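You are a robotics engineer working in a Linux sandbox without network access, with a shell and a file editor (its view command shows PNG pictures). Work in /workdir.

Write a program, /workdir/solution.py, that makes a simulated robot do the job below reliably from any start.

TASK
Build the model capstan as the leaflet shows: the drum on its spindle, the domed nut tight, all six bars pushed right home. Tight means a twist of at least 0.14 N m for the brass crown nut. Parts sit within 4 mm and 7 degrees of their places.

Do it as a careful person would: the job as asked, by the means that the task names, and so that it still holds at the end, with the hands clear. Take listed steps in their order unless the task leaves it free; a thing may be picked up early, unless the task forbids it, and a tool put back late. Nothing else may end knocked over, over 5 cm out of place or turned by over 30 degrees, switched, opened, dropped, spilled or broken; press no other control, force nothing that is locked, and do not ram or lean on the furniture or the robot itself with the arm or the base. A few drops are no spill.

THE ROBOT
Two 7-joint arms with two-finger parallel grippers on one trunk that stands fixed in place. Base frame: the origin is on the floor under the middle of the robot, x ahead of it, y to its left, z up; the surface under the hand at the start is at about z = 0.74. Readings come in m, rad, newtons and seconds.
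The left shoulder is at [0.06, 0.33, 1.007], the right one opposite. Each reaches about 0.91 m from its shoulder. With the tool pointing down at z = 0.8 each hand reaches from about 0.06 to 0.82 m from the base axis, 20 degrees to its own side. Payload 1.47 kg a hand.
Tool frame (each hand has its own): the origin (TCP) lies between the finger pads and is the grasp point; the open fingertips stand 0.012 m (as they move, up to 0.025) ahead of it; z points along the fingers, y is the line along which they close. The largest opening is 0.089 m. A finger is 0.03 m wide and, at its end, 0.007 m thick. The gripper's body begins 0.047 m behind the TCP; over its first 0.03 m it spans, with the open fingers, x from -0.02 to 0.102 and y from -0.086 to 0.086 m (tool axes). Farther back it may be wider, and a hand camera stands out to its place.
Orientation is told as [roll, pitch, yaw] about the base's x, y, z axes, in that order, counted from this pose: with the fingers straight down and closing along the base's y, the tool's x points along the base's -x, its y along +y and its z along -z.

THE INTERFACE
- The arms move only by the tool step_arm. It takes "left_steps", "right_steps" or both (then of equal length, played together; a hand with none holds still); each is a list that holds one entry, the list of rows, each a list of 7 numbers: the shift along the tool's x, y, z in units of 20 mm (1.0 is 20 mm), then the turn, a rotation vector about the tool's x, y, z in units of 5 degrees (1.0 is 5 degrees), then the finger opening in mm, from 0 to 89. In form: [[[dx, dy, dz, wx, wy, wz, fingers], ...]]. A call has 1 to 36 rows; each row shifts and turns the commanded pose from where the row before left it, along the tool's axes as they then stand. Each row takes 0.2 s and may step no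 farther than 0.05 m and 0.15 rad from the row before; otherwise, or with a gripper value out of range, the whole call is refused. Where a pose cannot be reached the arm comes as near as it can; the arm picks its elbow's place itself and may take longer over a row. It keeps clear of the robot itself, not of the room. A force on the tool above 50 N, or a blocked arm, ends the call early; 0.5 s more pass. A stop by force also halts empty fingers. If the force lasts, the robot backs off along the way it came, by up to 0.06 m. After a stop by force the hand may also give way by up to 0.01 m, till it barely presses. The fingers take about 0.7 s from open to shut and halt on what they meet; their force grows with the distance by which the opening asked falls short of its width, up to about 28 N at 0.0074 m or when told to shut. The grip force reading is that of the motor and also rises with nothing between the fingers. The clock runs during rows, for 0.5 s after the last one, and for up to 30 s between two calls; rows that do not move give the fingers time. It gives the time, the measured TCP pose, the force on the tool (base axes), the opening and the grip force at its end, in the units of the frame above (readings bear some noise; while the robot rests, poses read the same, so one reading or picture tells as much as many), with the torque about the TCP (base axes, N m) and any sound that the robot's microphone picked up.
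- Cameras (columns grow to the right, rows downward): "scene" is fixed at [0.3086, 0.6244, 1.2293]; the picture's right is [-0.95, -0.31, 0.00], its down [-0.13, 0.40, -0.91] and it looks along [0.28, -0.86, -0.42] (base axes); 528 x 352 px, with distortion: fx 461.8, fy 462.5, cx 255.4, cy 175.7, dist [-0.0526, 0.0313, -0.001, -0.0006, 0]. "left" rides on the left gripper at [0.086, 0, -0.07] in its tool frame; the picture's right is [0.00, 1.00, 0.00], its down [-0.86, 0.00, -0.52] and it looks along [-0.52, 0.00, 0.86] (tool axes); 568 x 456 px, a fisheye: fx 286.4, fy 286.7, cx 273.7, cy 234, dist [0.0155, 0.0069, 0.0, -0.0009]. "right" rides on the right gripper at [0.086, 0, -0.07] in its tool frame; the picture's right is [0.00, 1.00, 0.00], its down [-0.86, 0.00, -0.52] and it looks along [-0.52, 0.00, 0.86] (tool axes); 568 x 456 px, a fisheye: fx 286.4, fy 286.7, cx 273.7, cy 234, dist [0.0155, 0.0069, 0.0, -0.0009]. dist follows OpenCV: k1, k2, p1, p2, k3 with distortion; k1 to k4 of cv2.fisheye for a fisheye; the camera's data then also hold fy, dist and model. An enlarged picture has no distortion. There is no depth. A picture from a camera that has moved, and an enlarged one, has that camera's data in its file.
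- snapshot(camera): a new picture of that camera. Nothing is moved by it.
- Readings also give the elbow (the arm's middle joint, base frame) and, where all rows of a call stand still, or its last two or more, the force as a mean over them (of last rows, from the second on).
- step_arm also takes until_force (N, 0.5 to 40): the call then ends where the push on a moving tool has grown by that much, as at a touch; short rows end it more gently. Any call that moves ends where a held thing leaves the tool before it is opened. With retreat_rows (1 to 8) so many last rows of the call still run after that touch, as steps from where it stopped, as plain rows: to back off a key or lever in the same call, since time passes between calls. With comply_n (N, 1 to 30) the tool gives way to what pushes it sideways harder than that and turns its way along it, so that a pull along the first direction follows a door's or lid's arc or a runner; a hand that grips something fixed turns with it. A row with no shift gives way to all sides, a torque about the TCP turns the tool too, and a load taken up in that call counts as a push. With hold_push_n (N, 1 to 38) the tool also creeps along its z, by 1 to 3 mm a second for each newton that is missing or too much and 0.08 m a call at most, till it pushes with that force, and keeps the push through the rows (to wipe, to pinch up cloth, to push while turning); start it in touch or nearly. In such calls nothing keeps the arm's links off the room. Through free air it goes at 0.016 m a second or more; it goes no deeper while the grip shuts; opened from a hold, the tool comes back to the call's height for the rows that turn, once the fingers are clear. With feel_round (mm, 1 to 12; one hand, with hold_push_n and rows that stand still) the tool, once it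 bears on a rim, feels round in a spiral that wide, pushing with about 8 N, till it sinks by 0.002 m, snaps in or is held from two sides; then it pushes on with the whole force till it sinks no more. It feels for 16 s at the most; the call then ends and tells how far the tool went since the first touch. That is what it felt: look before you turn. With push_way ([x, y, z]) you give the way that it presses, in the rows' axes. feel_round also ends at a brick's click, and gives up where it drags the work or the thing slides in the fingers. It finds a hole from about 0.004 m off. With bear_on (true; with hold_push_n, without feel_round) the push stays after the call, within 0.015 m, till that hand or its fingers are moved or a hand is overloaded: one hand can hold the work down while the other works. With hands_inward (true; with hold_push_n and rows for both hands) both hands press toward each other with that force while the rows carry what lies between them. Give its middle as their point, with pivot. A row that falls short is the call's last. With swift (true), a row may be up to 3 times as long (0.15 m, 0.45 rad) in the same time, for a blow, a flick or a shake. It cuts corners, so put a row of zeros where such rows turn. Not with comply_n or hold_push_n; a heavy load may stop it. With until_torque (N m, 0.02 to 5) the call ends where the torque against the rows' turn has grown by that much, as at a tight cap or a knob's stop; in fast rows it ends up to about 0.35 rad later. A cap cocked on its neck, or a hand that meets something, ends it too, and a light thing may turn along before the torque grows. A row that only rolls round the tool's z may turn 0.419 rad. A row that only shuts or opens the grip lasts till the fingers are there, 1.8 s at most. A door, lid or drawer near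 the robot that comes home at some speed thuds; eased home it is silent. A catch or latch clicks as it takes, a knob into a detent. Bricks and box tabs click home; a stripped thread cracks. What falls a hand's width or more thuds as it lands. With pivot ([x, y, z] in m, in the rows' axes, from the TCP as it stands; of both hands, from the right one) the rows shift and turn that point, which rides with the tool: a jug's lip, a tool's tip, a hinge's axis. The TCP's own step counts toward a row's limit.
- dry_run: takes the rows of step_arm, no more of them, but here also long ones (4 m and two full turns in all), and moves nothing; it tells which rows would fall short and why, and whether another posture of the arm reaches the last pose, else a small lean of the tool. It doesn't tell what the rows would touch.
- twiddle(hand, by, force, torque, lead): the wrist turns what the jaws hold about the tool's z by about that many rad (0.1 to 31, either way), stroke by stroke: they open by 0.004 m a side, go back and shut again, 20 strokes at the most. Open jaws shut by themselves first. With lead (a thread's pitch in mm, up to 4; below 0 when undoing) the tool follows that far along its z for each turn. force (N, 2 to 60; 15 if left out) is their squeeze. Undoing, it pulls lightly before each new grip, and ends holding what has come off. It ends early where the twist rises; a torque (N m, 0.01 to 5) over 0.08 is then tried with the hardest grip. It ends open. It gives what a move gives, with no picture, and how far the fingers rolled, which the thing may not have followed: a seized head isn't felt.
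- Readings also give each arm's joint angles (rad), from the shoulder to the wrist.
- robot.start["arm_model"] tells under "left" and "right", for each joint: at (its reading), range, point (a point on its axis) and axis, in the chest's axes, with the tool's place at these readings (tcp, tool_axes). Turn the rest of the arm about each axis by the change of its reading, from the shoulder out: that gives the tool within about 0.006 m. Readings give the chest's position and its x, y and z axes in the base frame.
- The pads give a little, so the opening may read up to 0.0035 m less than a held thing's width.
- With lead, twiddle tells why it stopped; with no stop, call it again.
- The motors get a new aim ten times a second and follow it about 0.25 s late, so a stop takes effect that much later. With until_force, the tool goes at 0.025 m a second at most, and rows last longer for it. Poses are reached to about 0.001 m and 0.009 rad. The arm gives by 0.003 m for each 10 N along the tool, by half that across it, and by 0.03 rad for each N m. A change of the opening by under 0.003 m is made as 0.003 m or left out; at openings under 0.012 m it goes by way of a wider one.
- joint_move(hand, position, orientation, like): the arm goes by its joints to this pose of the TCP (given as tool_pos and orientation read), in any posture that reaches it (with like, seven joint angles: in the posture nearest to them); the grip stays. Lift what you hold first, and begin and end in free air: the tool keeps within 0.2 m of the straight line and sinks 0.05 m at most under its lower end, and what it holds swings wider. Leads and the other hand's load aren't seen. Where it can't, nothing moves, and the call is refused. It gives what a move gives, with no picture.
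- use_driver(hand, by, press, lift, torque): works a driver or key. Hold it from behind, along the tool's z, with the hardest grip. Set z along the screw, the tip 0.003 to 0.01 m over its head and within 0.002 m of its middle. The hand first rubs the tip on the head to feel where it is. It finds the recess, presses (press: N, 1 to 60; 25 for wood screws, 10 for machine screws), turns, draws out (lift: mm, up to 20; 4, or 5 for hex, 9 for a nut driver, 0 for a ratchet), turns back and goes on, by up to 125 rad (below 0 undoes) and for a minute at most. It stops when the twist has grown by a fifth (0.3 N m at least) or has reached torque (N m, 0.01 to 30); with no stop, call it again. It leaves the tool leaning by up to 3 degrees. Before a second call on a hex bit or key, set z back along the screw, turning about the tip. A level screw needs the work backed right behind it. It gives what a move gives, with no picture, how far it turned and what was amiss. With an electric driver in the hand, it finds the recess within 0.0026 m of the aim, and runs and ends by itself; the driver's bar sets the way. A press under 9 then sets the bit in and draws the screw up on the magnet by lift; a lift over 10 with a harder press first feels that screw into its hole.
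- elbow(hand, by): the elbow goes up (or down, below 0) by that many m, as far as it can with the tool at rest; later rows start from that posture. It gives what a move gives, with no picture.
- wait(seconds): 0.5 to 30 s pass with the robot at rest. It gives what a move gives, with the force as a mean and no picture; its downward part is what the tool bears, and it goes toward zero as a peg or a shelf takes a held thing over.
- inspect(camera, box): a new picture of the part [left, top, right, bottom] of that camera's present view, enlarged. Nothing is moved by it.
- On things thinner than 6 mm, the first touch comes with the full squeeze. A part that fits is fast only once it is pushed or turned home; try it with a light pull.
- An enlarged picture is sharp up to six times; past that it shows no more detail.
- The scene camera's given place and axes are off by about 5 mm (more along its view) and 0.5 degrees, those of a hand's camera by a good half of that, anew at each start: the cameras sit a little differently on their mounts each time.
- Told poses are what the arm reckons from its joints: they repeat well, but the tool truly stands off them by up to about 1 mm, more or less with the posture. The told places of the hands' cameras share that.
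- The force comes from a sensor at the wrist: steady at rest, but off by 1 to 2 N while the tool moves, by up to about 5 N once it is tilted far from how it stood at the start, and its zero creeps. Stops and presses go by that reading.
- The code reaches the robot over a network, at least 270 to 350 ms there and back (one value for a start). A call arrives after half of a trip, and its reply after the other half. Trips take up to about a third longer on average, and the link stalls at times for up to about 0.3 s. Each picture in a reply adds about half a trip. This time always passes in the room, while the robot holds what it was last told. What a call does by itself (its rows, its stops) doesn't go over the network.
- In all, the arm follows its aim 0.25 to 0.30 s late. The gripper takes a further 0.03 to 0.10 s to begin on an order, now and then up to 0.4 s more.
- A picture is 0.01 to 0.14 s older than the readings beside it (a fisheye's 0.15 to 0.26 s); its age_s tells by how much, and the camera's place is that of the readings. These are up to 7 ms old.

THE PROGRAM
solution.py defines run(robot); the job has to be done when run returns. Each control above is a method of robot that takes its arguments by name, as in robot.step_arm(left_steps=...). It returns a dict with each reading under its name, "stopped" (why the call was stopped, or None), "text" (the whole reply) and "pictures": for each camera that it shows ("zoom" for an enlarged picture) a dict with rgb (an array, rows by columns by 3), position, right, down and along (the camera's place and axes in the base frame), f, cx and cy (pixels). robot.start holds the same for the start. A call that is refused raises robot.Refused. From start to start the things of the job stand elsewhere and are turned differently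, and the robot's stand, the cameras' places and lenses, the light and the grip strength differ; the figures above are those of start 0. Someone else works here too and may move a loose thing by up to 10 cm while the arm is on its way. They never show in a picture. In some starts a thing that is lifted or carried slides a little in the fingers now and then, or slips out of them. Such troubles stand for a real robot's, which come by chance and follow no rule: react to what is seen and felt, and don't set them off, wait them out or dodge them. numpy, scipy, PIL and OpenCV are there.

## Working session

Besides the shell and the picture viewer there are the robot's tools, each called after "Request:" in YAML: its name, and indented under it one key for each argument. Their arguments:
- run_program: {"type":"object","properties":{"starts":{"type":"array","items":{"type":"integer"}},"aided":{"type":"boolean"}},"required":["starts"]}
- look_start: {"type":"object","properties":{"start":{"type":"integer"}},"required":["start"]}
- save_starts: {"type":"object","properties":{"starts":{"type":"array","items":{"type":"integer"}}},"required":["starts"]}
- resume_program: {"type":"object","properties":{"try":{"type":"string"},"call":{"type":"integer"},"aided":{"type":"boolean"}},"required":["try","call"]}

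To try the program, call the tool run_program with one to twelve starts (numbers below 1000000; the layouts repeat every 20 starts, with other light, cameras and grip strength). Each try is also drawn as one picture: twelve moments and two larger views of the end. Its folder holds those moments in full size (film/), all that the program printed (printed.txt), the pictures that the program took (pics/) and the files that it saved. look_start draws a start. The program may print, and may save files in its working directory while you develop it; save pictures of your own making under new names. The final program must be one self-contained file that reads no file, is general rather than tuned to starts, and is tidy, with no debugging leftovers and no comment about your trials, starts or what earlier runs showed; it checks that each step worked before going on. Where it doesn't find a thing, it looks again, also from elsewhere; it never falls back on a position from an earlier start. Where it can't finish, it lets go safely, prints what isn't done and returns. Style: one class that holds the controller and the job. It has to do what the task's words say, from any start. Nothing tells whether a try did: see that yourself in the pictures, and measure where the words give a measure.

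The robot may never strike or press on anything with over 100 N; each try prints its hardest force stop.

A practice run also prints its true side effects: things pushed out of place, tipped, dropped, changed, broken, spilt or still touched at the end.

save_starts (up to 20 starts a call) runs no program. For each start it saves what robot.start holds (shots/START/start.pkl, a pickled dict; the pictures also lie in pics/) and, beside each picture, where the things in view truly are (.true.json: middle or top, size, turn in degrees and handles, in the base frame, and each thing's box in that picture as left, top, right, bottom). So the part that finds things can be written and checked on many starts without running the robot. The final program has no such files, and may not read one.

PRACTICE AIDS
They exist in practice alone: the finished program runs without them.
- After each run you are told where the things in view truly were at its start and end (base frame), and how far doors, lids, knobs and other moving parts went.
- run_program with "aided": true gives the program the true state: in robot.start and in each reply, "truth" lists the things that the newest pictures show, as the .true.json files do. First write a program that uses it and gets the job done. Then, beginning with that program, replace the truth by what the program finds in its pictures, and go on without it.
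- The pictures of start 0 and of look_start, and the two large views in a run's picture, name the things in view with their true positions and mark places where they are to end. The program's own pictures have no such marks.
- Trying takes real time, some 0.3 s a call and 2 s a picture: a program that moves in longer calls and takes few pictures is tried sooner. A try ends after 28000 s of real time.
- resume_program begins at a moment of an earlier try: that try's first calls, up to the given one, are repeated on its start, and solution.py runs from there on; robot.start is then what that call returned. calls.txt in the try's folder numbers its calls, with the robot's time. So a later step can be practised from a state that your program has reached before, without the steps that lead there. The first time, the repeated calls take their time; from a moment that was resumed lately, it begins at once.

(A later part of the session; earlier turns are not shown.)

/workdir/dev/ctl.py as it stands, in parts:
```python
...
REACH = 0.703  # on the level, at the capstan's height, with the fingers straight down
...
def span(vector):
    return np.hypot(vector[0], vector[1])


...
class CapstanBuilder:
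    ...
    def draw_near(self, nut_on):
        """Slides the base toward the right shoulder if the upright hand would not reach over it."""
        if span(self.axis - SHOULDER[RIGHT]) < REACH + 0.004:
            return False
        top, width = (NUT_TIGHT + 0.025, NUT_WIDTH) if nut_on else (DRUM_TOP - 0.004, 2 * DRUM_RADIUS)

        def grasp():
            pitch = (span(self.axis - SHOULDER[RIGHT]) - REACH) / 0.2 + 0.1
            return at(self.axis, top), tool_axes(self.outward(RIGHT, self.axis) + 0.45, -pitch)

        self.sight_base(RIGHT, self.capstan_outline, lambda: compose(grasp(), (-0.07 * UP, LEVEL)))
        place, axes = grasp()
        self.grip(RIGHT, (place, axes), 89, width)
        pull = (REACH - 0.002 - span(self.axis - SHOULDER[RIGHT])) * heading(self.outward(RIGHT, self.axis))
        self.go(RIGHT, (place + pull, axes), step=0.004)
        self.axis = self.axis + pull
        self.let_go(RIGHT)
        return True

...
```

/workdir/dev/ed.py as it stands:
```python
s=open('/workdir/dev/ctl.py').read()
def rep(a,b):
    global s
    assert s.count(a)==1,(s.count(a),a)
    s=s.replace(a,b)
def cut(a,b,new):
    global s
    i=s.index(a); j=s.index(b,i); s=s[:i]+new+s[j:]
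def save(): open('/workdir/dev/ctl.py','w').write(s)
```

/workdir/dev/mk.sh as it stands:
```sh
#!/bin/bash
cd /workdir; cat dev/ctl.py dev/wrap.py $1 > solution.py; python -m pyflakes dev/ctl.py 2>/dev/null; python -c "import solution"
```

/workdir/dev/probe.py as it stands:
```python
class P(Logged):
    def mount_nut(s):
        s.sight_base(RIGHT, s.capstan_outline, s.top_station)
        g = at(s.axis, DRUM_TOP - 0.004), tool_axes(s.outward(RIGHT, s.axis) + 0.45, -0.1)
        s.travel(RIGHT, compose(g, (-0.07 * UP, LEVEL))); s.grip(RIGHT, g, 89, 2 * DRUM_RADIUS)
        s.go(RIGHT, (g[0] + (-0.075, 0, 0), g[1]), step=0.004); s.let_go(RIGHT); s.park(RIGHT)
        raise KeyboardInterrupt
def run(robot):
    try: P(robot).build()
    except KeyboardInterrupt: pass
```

```bash
cd /workdir/dev; python - <<'E'
from ed import *
rep("pull = (REACH - 0.002 - span(","pull = (REACH - span(")
save()
E
echo "LIMIT=8" > probe.py; ./mk.sh dev/probe.py; grep -A6 wait ../runs/074_start333/calls.txt | tail -7
```

```text
171 468.4 s wait
172 470.1 s step_arm
173 470.4 s snapshot
174 470.9 s snapshot
175 472.8 s step_arm
176 474.6 s step_arm
177 478.5 s step_arm
```

Request:
resume_program:
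  try: "074_start333"
  call: 176
  aided: true

```text
start 333: the program ran to its end; ended at 951 s after 229 calls; force stops 0; side effects: none; picture: runs/076_start333/film.png
truly, at the start (base frame, m): planked capstan base middle [0.704, -0.005, 0.798], turned -164.0 degrees; capstan drum middle [0.643, 0.183, 0.778], turned -135.0 degrees; capstan bar middle [0.575, -0.191, 0.757], turned -94.0 degrees; capstan bar middle [0.617, -0.195, 0.757], turned -99.0 degrees; capstan bar middle [0.659, -0.199, 0.757], turned -95.0 degrees; capstan bar middle [0.701, -0.204, 0.757], turned -93.0 degrees; capstan bar middle [0.743, -0.208, 0.757], turned -98.0 degrees; capstan bar middle [0.784, -0.212, 0.757], turned -96.0 degrees; brass crown nut middle [0.493, -0.099, 0.748], turned -130.0 degrees; safety goggles middle [0.25, -0.65, 0.987], turned -180.0 degrees; orange funnel middle [0.608, 0.31, 0.761], turned -90.0 degrees
truly, at the end (base frame, m): planked capstan base middle [0.69, -0.016, 0.798], turned -165.0 degrees; capstan drum middle [0.69, -0.016, 0.807], turned 47.0 degrees; capstan bar middle [0.693, -0.118, 0.766], turned -91.0 degrees; capstan bar middle [0.617, -0.195, 0.757], turned -99.0 degrees; capstan bar middle [0.645, -0.064, 0.83], turned -134.0 degrees; capstan bar middle [0.701, -0.204, 0.757], turned -93.0 degrees; capstan bar middle [0.67, 0.048, 0.83], turned 108.0 degrees; capstan bar middle [0.626, 0.001, 0.83], turned 165.0 degrees; brass crown nut middle [0.69, -0.016, 0.854], turned -146.0 degrees; bar rest middle [0.68, -0.202, 0.746], turned -96.0 degrees; towing winch middle [0.541, 0.385, 0.753], turned -96.0 degrees; green tugboat deck middle [0.511, 0.612, 0.754], turned -90.0 degrees; ballast bar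 middle [0.603, 0.385, 0.748], turned -93.0 degrees; orange funnel middle [0.608, 0.31, 0.761], turned -90.0 degrees; ballast bar middle [0.653, 0.385, 0.748], turned -87.0 degrees; brass thumb nut middle [0.673, 0.31, 0.748], turned 90.0 degrees
six bars home: what looked like a bar is none
six bars home: what looked like a bar is none
six bars home: what looked like a bar is none
six bars home: what looked like a bar is none
six bars home: what looked like a bar is none
six bars home: what looked like a bar is none
six bars home: what looked like a bar is none
six bars home: what looked like a bar is none
dev limit
```

```bash
cd /workdir; ls; ls dev; ls runs 2>/dev/null | tail -5; wc -l dev/ctl.py
```

```text
dev
pics
runs
shots
solution.py
start0
a.png
aided.py
aidedlib.py
b.png
b1.py
b2.py
b3.py
b4.py
b5.py
bundle.py
c1.py
c2.pkl
c2.py
c3.py
ctl.py
ctl_025.py
ctl_033.py
ctl_051.py
ctl_063.py
ctl_069.py
ctl_071.py
d1.py
d2.py
data.py
dims.py
drop.py
ed.py
ev.sh
fb.pkl
fb.py
fb2.pkl
fb2.py
fb2_old.pkl
fb3.py
fb4.py
fb5.pkl
fb5.py
fin.py
h1.py
h2.npy
h2.py
h3.py
h4.py
h5.py
held.pkl
ld.py
lib.py
logs.py
lost.py
mk.sh
mont.py
n1.py
n2.py
n3.py
n4.py
n5.py
off.py
p1.py
p2.py
probe.py
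roll.py
roll2.py
s1.py
s2.py
s3.py
s4.py
s5.py
show.py
stats.py
stopdrum.py
stopnut.py
summ.py
t1.py
t10.py
t2.py
t3.py
t4.py
t5.py
t6.py
t7.py
t8.py
t9.py
track.py
u1.py
u2.py
v1.py
vis.py
wrap.py
074_start334
074_start337
074_start339
075_start1
076_start333
1335 dev/ctl.py
```

```bash
cd /workdir; sed -n 1,450p dev/ctl.py
```

```text
"""Builds the model capstan: drum on the spindle, crown nut tight, six bars pushed home.

The left hand mounts the drum; the right hand does the nut and the bars, and turns the drum by
each new bar to bring the next socket round. Parts are found by colour in the hand cameras' wide
pictures and then measured, on the table and in the fingers, by fitting their outlines to enlarged
pictures. A pose is a pair (position, axes) in the base frame; lengths are in m, angles in rad.
"""
import cv2
import numpy as np
from scipy.spatial.transform import Rotation

LEFT, RIGHT = "left", "right"
UP = np.array([0.0, 0.0, 1.0])
LEVEL = np.eye(3)
FINGERS_DOWN = np.diag([-1.0, 1.0, -1.0])
LIGHT, RED, YELLOW = np.eye(3)  # the channels of a view's colour maps
WOOD = YELLOW + 0.3 * LIGHT

SHOULDER = {LEFT: np.array([0.06, 0.33, 1.007]), RIGHT: np.array([0.06, -0.33, 1.007])}
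ARM = 0.712  # from the shoulder to the wrist, nearly stretched
REACH = 0.703  # on the level, at the capstan's height, with the fingers straight down
POSTURE = {LEFT: [0.6, 0, 0, 1.9, 0, 1.2, -2.3], RIGHT: [0, 0, 0, 1.8, 0, 1.3, 1.5]}
WOUND = 0.5  # the most that the upper arm may roll out of that posture; thrice that with a full hand
LOOKOUTS = {  # x, y and yaw of the hand for wide pictures
    LEFT: [(0.48, 0.06, 0.2), (0.58, 0.10, 1.0), (0.36, 0.16, 0.2), (0.50, -0.05, 0.3)],
    RIGHT: [(0.55, -0.32, 1.57), (0.45, -0.10, 1.57), (0.40, -0.25, 0.6), (0.62, -0.15, 1.9),
            (0.42, -0.42, 1.2)],
}
PARKING = {LEFT: (0.36, 0.42, 0.9), RIGHT: (0.55, -0.32, 1.57)}
LEAST_SWING = 0.35  # the least yaw of a hand from its arm's direction
WRIST = 0.24  # from the TCP back to the wrist
CLEAR = 0.90  # an empty hand at this height passes over everything on the table
HIGH = 1.0  # height of the hands at lookouts and when parked

TABLE = 0.74
DECK, DECK_HALF = TABLE + 0.025, 0.085
DISC_RADIUS = 0.0348
SEAT = TABLE + 0.029  # top of the black disc that the drum stands on
SPINDLE_TIP = TABLE + 0.116
DRUM_RADIUS, FOOT_RADIUS, DRUM_HEIGHT = 0.0286, 0.0268, 0.076
DRUM_TOP = SEAT + DRUM_HEIGHT
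SOCKET = SEAT + 0.0632  # height of the sockets' middles
SOCKET_MOUTH = 0.0277  # from the drum's axis
NUT_TIGHT = DRUM_TOP + 0.001  # underside of the nut when it is run down
NUT_TWIST = 0.22
BAR_HALF = 0.055
BAR_HOME = 0.066  # from the drum's axis to the middle of a bar that is right home
BAR_WIDTH, NUT_WIDTH = 0.01, 0.026
NUT_HALF = 0.0085  # half the nut's height
BAR_OPENING = 20  # of the fingers, in mm, on their way down to a loose bar
FALLEN_TILT = 1.535  # of a drum that lies on its head's and its foot's rims
SLANT = 0.85  # of the hand to the drum's axis, so that rolling the wrist lays the drum down or stands it up
DROOP = 0.052  # how far a bar sags in its socket
SIXTH = np.pi / 3
PIVOT = 0.02  # from the drum's axis to the point about which a bar sags and swings
CREPT, LOOSE = 0.002, 0.0035  # a bar this far out is pushed home once more, or for as long as it takes
ASKEW = 0.0014  # a bar this far aside is set straight

# How far a guessed pose may be off: three shifts and three turns, in the thing's own axes.
STANDING = (0.01, 0.01, 0.0003, 0, 0, 0)
STANDING_ROUGHLY = (0.01, 0.01, 0.005, 0, 0, 0)
IN_SOCKET = (0.005, 0.003, 0, 0, 0, 0.2)
LYING = (0.01, 0.01, 0.006, 0, 0.01, 0.1)
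LEANING = (0.01, 0.01, 0.002, 0.1, 0.1, 0.1)
FALLEN = (0.003, 0.01, 0.01, 0.3, 0, 0)
GRIPPED_DRUM = (0.005, 0.001, 0.005, 0.01, 0.1, 0)
GRIPPED_NUT = (0.001, 0.001, 0.002, 0, 0, 0)
GRIPPED_BAR = (0.005, 0.0005, 0.004, 0, 0.1, 0.005)
CAMERA_PLAY = (0.004, 0.004, 0.004, 0.002, 0.002, 0.002)

MAP_STEP = 0.002
MAP = np.stack(np.meshgrid(np.arange(0.16, 0.90, MAP_STEP), np.arange(-0.58, 0.40, MAP_STEP), [0.0],
                           indexing="ij"), -1)[:, :, 0]


def turn(vector):
    return Rotation.from_rotvec(vector).as_matrix()


def turn_between(first, second):
    """The rotation vector, in the first axes, that leads to the second axes."""
    return Rotation.from_matrix(first.T @ second).as_rotvec()


def tool_axes(yaw, pitch=0.0, roll=0.0):
    return Rotation.from_euler("xyz", [roll, pitch, yaw]).as_matrix() @ FINGERS_DOWN


def heading(angle):
    return np.array([np.cos(angle), np.sin(angle), 0.0])


def bearing(vector):
    return np.arctan2(vector[1], vector[0])


def span(vector):
    return np.hypot(vector[0], vector[1])


def at(point, z):
    return np.array([point[0], point[1], z])


def wrap(angle, period=2 * np.pi):
    return (angle + period / 2) % period - period / 2


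def among(angle, sockets):
    return any(abs(wrap(angle - other)) < SIXTH / 2 for other in sockets)


def ramp(value, low, high):
    return np.clip((value - low) / (high - low), 0, 1)


def stands_out(middle, left, right):
    """By how much a strip's value exceeds its flanks', of which the higher one counts more."""
    return middle - 0.75 * np.maximum(left, right) - 0.25 * np.minimum(left, right)


def ring(radius, z, angles):
    return np.column_stack([radius * np.cos(angles), radius * np.sin(angles), np.full(len(angles), z)])


def compose(outer, inner):
    return outer[0] + outer[1] @ inner[0], outer[1] @ inner[1]


def invert(pose):
    return -pose[1].T @ pose[0], pose[1].T


def apart(first, second):
    """How far two poses are from each other, with a turn counted at a finger's length."""
    return max(np.linalg.norm(first[0] - second[0]), 0.06 * np.linalg.norm(turn_between(first[1], second[1])))


class CapstanBuilder:
    """The controller and the job. A step that goes wrong raises RuntimeError and is tried again."""

    def __init__(self, robot):
        self.robot = robot
        self.now = dict(robot.start)
        self.aim = {hand: self.pose(hand) for hand in SHOULDER}
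        self.opening = {hand: 89.0 for hand in SHOULDER}
        self.mount_error = {hand: np.zeros(6) for hand in SHOULDER}
        self.calibrated = set()
        self.lens = {hand: self.as_view(hand, robot.start["pictures"][hand]) for hand in SHOULDER}
        self.in_hand = {}  # the pose of what a hand holds, in its tool frame
        self.picked_at = {}
        self.last_held = {}  # where that thing was when the hand last touched it
        self.stand = {}  # where the drum and the nut first stood, by the hand that picks them
        self.hanging = {hand: 0.0 for hand in SHOULDER}  # how far a held thing hangs below the fingertips
        self.axis = None  # the middle of the disc's top
        self.planks = None  # the direction of the deck's seams, which the bars are lined up with
        self.failed = []  # the poses of the hands at picks that failed
        self.mishaps = 0  # how many rounds in a row have gone wrong
        self.radius = DRUM_RADIUS  # of the capstan as far as it is built
        self.nut_stopped = False
        self.inserted = 0  # how many times a bar went into a socket
        self.pushed = []  # the angles of the bars that were pushed home since the drum last turned
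        self.straightened = []  # and of those that were set straight since then

    # ---------------------------------------------------------------- pictures

    def as_view(self, hand, picture):
        """A picture as maps of log brightness, redness and yellowness, with its camera."""
        rgb = np.log(cv2.GaussianBlur(picture["rgb"].astype(np.float32), (0, 0), 0.7) + 8)
        view = {
            "maps": np.dstack([rgb.mean(2), rgb[..., 0] - rgb[..., 1], rgb[..., 1] - rgb[..., 2]]),
            "eye": np.array(picture["position"]),
            "axes": np.column_stack([picture[name] for name in ("right", "down", "along")]),
            "focus": np.array([picture["f"], picture.get("fy", picture["f"])]),
            "middle": np.array([picture["cx"], picture["cy"]]),
            "fisheye": picture["dist"] if picture.get("model") == "fisheye" else None,
            "tool": self.pose(hand),
        }
        return self.remounted(view, self.mount_error[hand])

    @staticmethod
    def remounted(view, error):
        """The view with its camera shifted and turned on the hand by these six numbers."""
        axes = view["tool"][1]
        return {**view, "eye": view["eye"] + axes @ error[:3], "axes": turn(axes @ error[3:]) @ view["axes"]}

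    @staticmethod
    def project(view, points):
        local = (points - view["eye"]) @ view["axes"]
        if view["fisheye"] is None:
            scale = 1 / np.maximum(local[..., 2], 1e-4)
        else:
            radius = np.hypot(local[..., 0], local[..., 1]) + 1e-12
            angle = np.arctan2(radius, local[..., 2])
            scale = angle * np.polyval([*view["fisheye"][::-1], 1], angle ** 2) / radius
        return view["middle"] + view["focus"] * local[..., :2] * scale[..., None]

    @staticmethod
    def within(view, pixels):
        return np.all((pixels > 3) & (pixels < np.array(view["maps"].shape[1::-1]) - 4), axis=-1)

    @staticmethod
    def in_line(view, point, z):
        """The place at this height that is seen in line with a point."""
        ray = point - view["eye"]
        return view["eye"] + ray * (z - view["eye"][2]) / ray[2]

    @staticmethod
    def sample(maps, pixels):
        grid = pixels.astype(np.float32).reshape(len(pixels), -1, 2)
        values = cv2.remap(maps, grid, None, cv2.INTER_LINEAR, borderMode=cv2.BORDER_REPLICATE)
        return values.reshape(pixels.shape[:-1] + (3,))

    def look(self, hand):
        return self.as_view(hand, self.read(self.robot.snapshot(camera=hand))["pictures"][hand])

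    def zoom(self, hand, outline, pose, margin=0.012):
        """An enlarged picture of the thing that is expected at this pose."""
        lens = self.lens[hand]
        place, axes = compose(compose(lens["tool"], invert(self.pose(hand))), pose)
        points = outline(axes.T @ (lens["eye"] - place))[0] @ axes.T + place
        pixels = self.project(lens, points[:, None] + margin * np.vstack([LEVEL, -LEVEL])).reshape(-1, 2)
        size = np.array(lens["maps"].shape[1::-1])
        side = int(np.clip(np.ptp(pixels, axis=0).max(), 95, size.min()))
        corner = np.clip((pixels.min(0) + pixels.max(0) - side) / 2, 0, size - side).astype(int)
        reply = self.robot.inspect(camera=hand, box=[*corner.tolist(), *(corner + side).tolist()])
        return self.as_view(hand, self.read(reply)["pictures"]["zoom"])

    # ---------------------------------------------------------------- outlines
    # Given the eye's place in a part's own frame, an outline lists points on the part's visible
    # edges, a second point just along each edge, and the colour that is stronger on its left.

    @staticmethod
    def rim(eye, radius, z, colour, share=0.9):
        """The side of a circle round the z axis that faces the eye."""
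        half = share * np.arccos(min(1.0, radius / max(span(eye), 1e-6)))
        angles = bearing(eye) + np.linspace(-half, half, 36)
        return np.array([ring(radius, z, angles), ring(radius, z, angles + 0.01), np.tile(colour, (36, 1))])

    @staticmethod
    def silhouette(eye, corners, colour, count):
        """The border of the convex body with these corners."""
        rays = corners - eye
        ahead = rays.mean(0) / np.linalg.norm(rays.mean(0))
        right = np.cross(ahead, LEVEL[np.argmin(np.abs(ahead))])
        flat = rays @ np.column_stack([right, np.cross(ahead, right)]) / (rays @ ahead)[:, None]
        order = cv2.convexHull((1000 * flat).astype(np.float32), clockwise=True, returnPoints=False).ravel()
        order = np.append(order, order[0])
        way = np.append(0, np.cumsum(np.linalg.norm(np.diff(flat[order], axis=0), axis=1)))
        stops = (np.arange(count) + 0.5) / count
        points = [np.column_stack([np.interp(stops + step, way / way[-1], c) for c in corners[order].T])
                  for step in (0, 1e-4)]
        return np.array([*points, np.tile(colour, (count, 1))])

    def turned(self, eye, profile, colour, count=80):
        """The border of a convex body with this profile (radius, z) round the z axis."""
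        angles = np.arange(48) * np.pi / 24
        return self.silhouette(eye, np.vstack([ring(*level, angles) for level in profile]), colour, count)

    def top_outline(self, eye):
        """The red top of the drum, which is all that shows from straight above."""
        return self.turned(eye, [(0.0289, 0.0731), (0.0253, DRUM_HEIGHT)], RED)

    def band_outline(self, eye):
        return np.hstack([self.rim(eye, DRUM_RADIUS, z, side * YELLOW)
                          for z, side in ((0.0526, 1), (0.0580, -1), (0.0678, 1), (0.0728, -1))])

    def head_outline(self, eye):
        top = self.top_outline(eye)
        return np.hstack([self.band_outline(eye), top[:, top[0, :, :2] @ eye[:2] < 0]])

    def drum_outline(self, eye):
        return np.hstack([self.head_outline(eye), self.rim(eye, FOOT_RADIUS, 0, -LIGHT)])

    def capstan_outline(self, eye):
        """The drum's head over the disc, as they stand when the drum is seated."""
        return np.hstack([self.head_outline(eye), self.rim(eye, DISC_RADIUS, DECK - SEAT, -LIGHT, 1.0)])

    def foot_outline(self, eye):
        return self.turned(eye, [(FOOT_RADIUS, 0), (FOOT_RADIUS, 0.006)], -LIGHT - RED, 40)

    def upturned_outline(self, eye):
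        """The drum standing on its head, with the dark bore in its foot."""
        return np.hstack([self.foot_outline(eye), self.turned(eye, [(0.0055, 0)], -LIGHT, 20)])

    def fallen_outline(self, eye):
        """The drum from any side: its bands, and the borders of head, flanks and foot."""
        head = self.turned(eye, [(DRUM_RADIUS, 0.051), (0.0289, 0.0731), (0.0253, DRUM_HEIGHT)], RED + YELLOW)
        body = self.turned(eye, [(0.0258, 0.006), (0.019, 0.05)], RED, 240)
        flanks = body[:, (body[0, :, 2] > 0.007) & (body[0, :, 2] < 0.04)]
        return np.hstack([self.band_outline(eye), head[:, head[0, :, 2] > 0.0512], flanks, self.foot_outline(eye)])

    def disc_outline(self, eye):
        return self.turned(eye, [(DISC_RADIUS, DECK - SEAT), (DISC_RADIUS, 0)], -LIGHT)

    def nut_outline(self, eye):
        dome = [(0.0131 * np.cos(a), 0.0084 + 0.0096 * np.sin(a)) for a in np.linspace(0, np.pi / 2, 10)]
        border = self.turned(eye, [(0.013, 0), *dome], YELLOW)
        border[2, border[0, :, 2] > 0.004] -= 0.5 * LIGHT
        return border

    def underside_outline(self, eye):
        """The nut upside down, with its dark bore."""
        border = self.nut_outline(eye)
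        border[2] = YELLOW
        return np.hstack([border, self.turned(eye, [(0.0033, 0)], -LIGHT, 30)])

    def dome_outline(self, eye):
        """The nut on the spindle, where its knurl mirrors the drum and only the dome stands out."""
        border = self.nut_outline(eye)
        border[2] = YELLOW - RED
        return border[:, border[0, :, 2] > 0.004]

    def bar_outline(self, eye):
        """Where a bar's end face shows, that is redder than the table, if not brighter."""
        signs = np.array([(x, y, z) for x in (-1, 1) for y in (-1, 1) for z in (-1, 1)])
        corners = np.vstack([signs * (BAR_HALF - 0.002, 0.005, 0.005), signs * (BAR_HALF, 0.0039, 0.0038)])
        border = self.silhouette(eye, corners, WOOD, 120)
        along = np.abs(border[0, :, 0])
        border[2, (along > BAR_HALF - 0.001) & (border[0, :, 2] < 0)] = 1.5 * RED + 0.5 * YELLOW
        ends = border[:, along > BAR_HALF - 0.0021]
        return np.hstack([border, ends, ends])

    def bar_end_outline(self, eye):
        """The outer half of a bar."""
        border = self.bar_outline(eye)
        return border[:, border[0, :, 0] < 0]

    def bar_tip_outline(self, eye):
        """The inner half of the held bar, whose tip is seen against the drum."""
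        border = self.bar_outline(eye)
        tip = border[0, :, 0] > BAR_HALF - 0.0021
        border[2, tip] = 0.3 * LIGHT - 0.5 * RED
        return np.hstack([border[:, border[0, :, 0] > 0], border[:, tip]])

    # ---------------------------------------------------------------- fitting

    def lay(self, view, outline, pose):
        """The outline's points in the picture, with pixel, normal and colour; none if most are outside."""
        place, axes = pose
        points, onward, colours = outline(axes.T @ (view["eye"] - place))
        pixels = self.project(view, points @ axes.T + place)
        along = self.project(view, onward @ axes.T + place) - pixels
        normals = along[:, ::-1] * (1, -1) / (np.linalg.norm(along, axis=1)[:, None] + 1e-12)
        seen = self.within(view, pixels)
        seen &= seen.mean() > 0.5
        return points[seen], pixels[seen], normals[seen], colours[seen]

    def best_shift(self, view, pixels, normals, colours, reach):
        """The shift of a whole outline, within so many pixels, that meets the most edges."""
        step = max(2.0, reach / 14)
        maps = cv2.GaussianBlur(view["maps"], (0, 0), 0.6 * step)
        steps = np.arange(-int(reach / step), int(reach / step) + 1) * step
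        shifts = np.stack(np.meshgrid(steps, steps), -1).reshape(-1, 2)
        left, right = [self.sample(maps, (pixels + side * step * normals)[:, None] + shifts) for side in (1, -1)]
        score = np.clip(np.einsum("nsc,nc->ns", left - right, colours), -0.1, 0.4).mean(0)
        return shifts[np.argmax(score - 0.02 * (shifts ** 2).sum(1) / reach ** 2)]

    def nearest_edges(self, view, pixels, normals, colours, reach):
        """For each point, the distance along its normal to the likeliest edge, and that edge's weight."""
        steps = np.arange(-reach - 4.0, reach + 5)
        lines = pixels[:, None] + steps[:, None] * normals[:, None]
        sideways = (normals[:, ::-1] * (2, -2))[:, None]
        values = sum(self.sample(view["maps"], lines + side * sideways) for side in (-1, 0, 1)) / 3
        kernel = np.array([[-0.15, -0.4, -0.45, 0, 0.45, 0.4, 0.15]])
        slope = cv2.filter2D(np.einsum("nsc,nc->ns", values, colours), -1, kernel)[:, 3:-3]
        before, here, after, steps = slope[:, :-2], slope[:, 1:-1], slope[:, 2:], steps[4:-4]
        peaks = (here >= before) & (here > after) & (here > 0.05)
        best = np.arange(len(pixels)), np.argmax(peaks * np.abs(here) ** 0.5 * 0.5 ** (steps / reach) ** 2, 1)
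        fine = 0.5 * (before - after)[best] / np.minimum((before - 2 * here + after)[best], -1e-6)
        return steps[best[1]] + np.clip(fine, -0.5, 0.5), peaks[best] * ramp(here[best], 0, 0.2)

    def fit(self, views, outline, pose, spread, search=0.012, mount_spread=(0,) * 6):
        """Fits an outline to pictures, from a guessed pose that may be off by about spread.

        An outline may be a tuple of pieces, which are sought separately. spread holds three shifts and
        three turns in the part's axes; mount_spread frees the camera's place on the hand too. Returns
        the pose, the share of the outline that lies on edges, and the camera's correction.
        """
        pieces = outline if isinstance(outline, tuple) else (outline,)
        spread = np.array([*spread, *mount_spread], float)
        free = np.diag(spread)[spread > 0]

        def state(guess):
            change = guess @ free
            moved = [self.remounted(view, change[6:]) for view in views for _ in pieces]
            return compose(pose, (change[:3], turn(change[3:6]))), moved

        def misses(guess, marks):
            (place, axes), moved = state(guess)
            return np.concatenate([((self.project(view, points @ axes.T + place) - edges) * normals).sum(1)
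                                   for view, (points, edges, normals) in zip(moved, marks)])

        guess, unit = np.zeros(len(free)), np.eye(len(free))
        for reach in (None, 10, 6, 4, 3):
            trial, moved = state(guess)
            marks, weights = [], []
            for view, piece in zip(moved, pieces * len(views)):
                points, pixels, normals, colours = self.lay(view, piece, trial)
                if len(points) < 20:
                    return pose, 0.0, np.zeros(6)
                if reach:
                    offsets, weight = self.nearest_edges(view, pixels, normals, colours, reach)
                else:
                    wide = search * view["focus"][0] / np.linalg.norm(trial[0] - view["eye"])
                    offsets = normals @ self.best_shift(view, pixels, normals, colours, wide)
                    weight = np.full(len(points), 0.01)
                marks.append((points, pixels + offsets[:, None] * normals, normals))
                weights.append(weight)
            weights, miss = np.concatenate(weights), misses(guess, marks)
            slopes = np.column_stack([(misses(guess + 1e-3 * e, marks) - miss) / 1e-3 for e in unit])
            step = np.zeros(len(free))
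            for scale in (reach or 1e4) / np.arange(1, 5):
                trust = slopes.T * weights / (1 + ((miss + slopes @ step) / scale) ** 2) ** 2 / 4
                step = np.linalg.solve(trust @ slopes + unit, -trust @ miss - guess)
            guess = guess + step
        share = np.mean(weights * (np.abs(miss + slopes @ step) < 2))
        return state(guess)[0], share, (guess @ free)[6:]

    def fit_tilted(self, view, outline, guess, spread, enough):
        """Fits an outline; till its share is enough, it also tries tilted guesses, which must do clearly better."""
        pose, share, _ = self.fit([view], outline, guess, spread)
        for tilt in (0.12, -0.12, 0.25, -0.25):
            if share < enough and spread[4]:
                other, better, _ = self.fit([view], outline, (guess[0], guess[1] @ turn([0, tilt, 0])), spread)
                if better > share + 0.1:
                    pose, share = other, better
        return pose, share

    def fit_fallen_nut(self, view, foot):
        """Tries the nut upright, upside down and on its side. Returns the place under it, its axes and the share."""
        lies = [(LEVEL, NUT_HALF, self.nut_outline, STANDING),
                (FINGERS_DOWN, NUT_HALF, self.underside_outline, STANDING)]
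        lies += [(turn(yaw * UP) @ turn([0, np.pi / 2, 0]), NUT_WIDTH / 2, self.nut_outline, FALLEN)
                 for yaw in np.arange(12) * np.pi / 6]
        fits = [self.fit([view], outline, (foot + height * UP - NUT_HALF * axes[:, 2], axes), spread)
                for axes, height, outline, spread in lies]
        (place, axes), share, _ = max(fits, key=lambda fit: fit[1] + 0.1 * abs(fit[0][1][2, 2]))
        return (at(place + NUT_HALF * axes[:, 2], foot[2]), axes), share

    def socket_angle(self, view, axis):
        """The direction of the drum's sockets, modulo a sixth of a turn, and how plainly they show."""
        angles = bearing(view["eye"] - axis) + np.radians(np.arange(-70, 70, 0.25))
        wall = np.array([ring(SOCKET_MOUTH, SOCKET + z, angles) for z in np.linspace(-0.003, 0.003, 7)])
        light = self.sample(view["maps"], self.project(view, wall + at(axis, 0)))[..., 0].mean(0)
        rise = np.convolve(light, np.repeat([1, 0, -1], [8, 3, 8]) / 8, "same")
        rise[:10] = rise[-10:] = 0
        half = int(np.degrees(np.arcsin(0.0055 / SOCKET_MOUTH)) * 4)
        edges = np.clip(np.roll(rise, -half), 0, 0.8) ** 0.5 * np.clip(-np.roll(rise, half), 0, 0.8) ** 0.5
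        edges[:half] = edges[-half:] = 0
```

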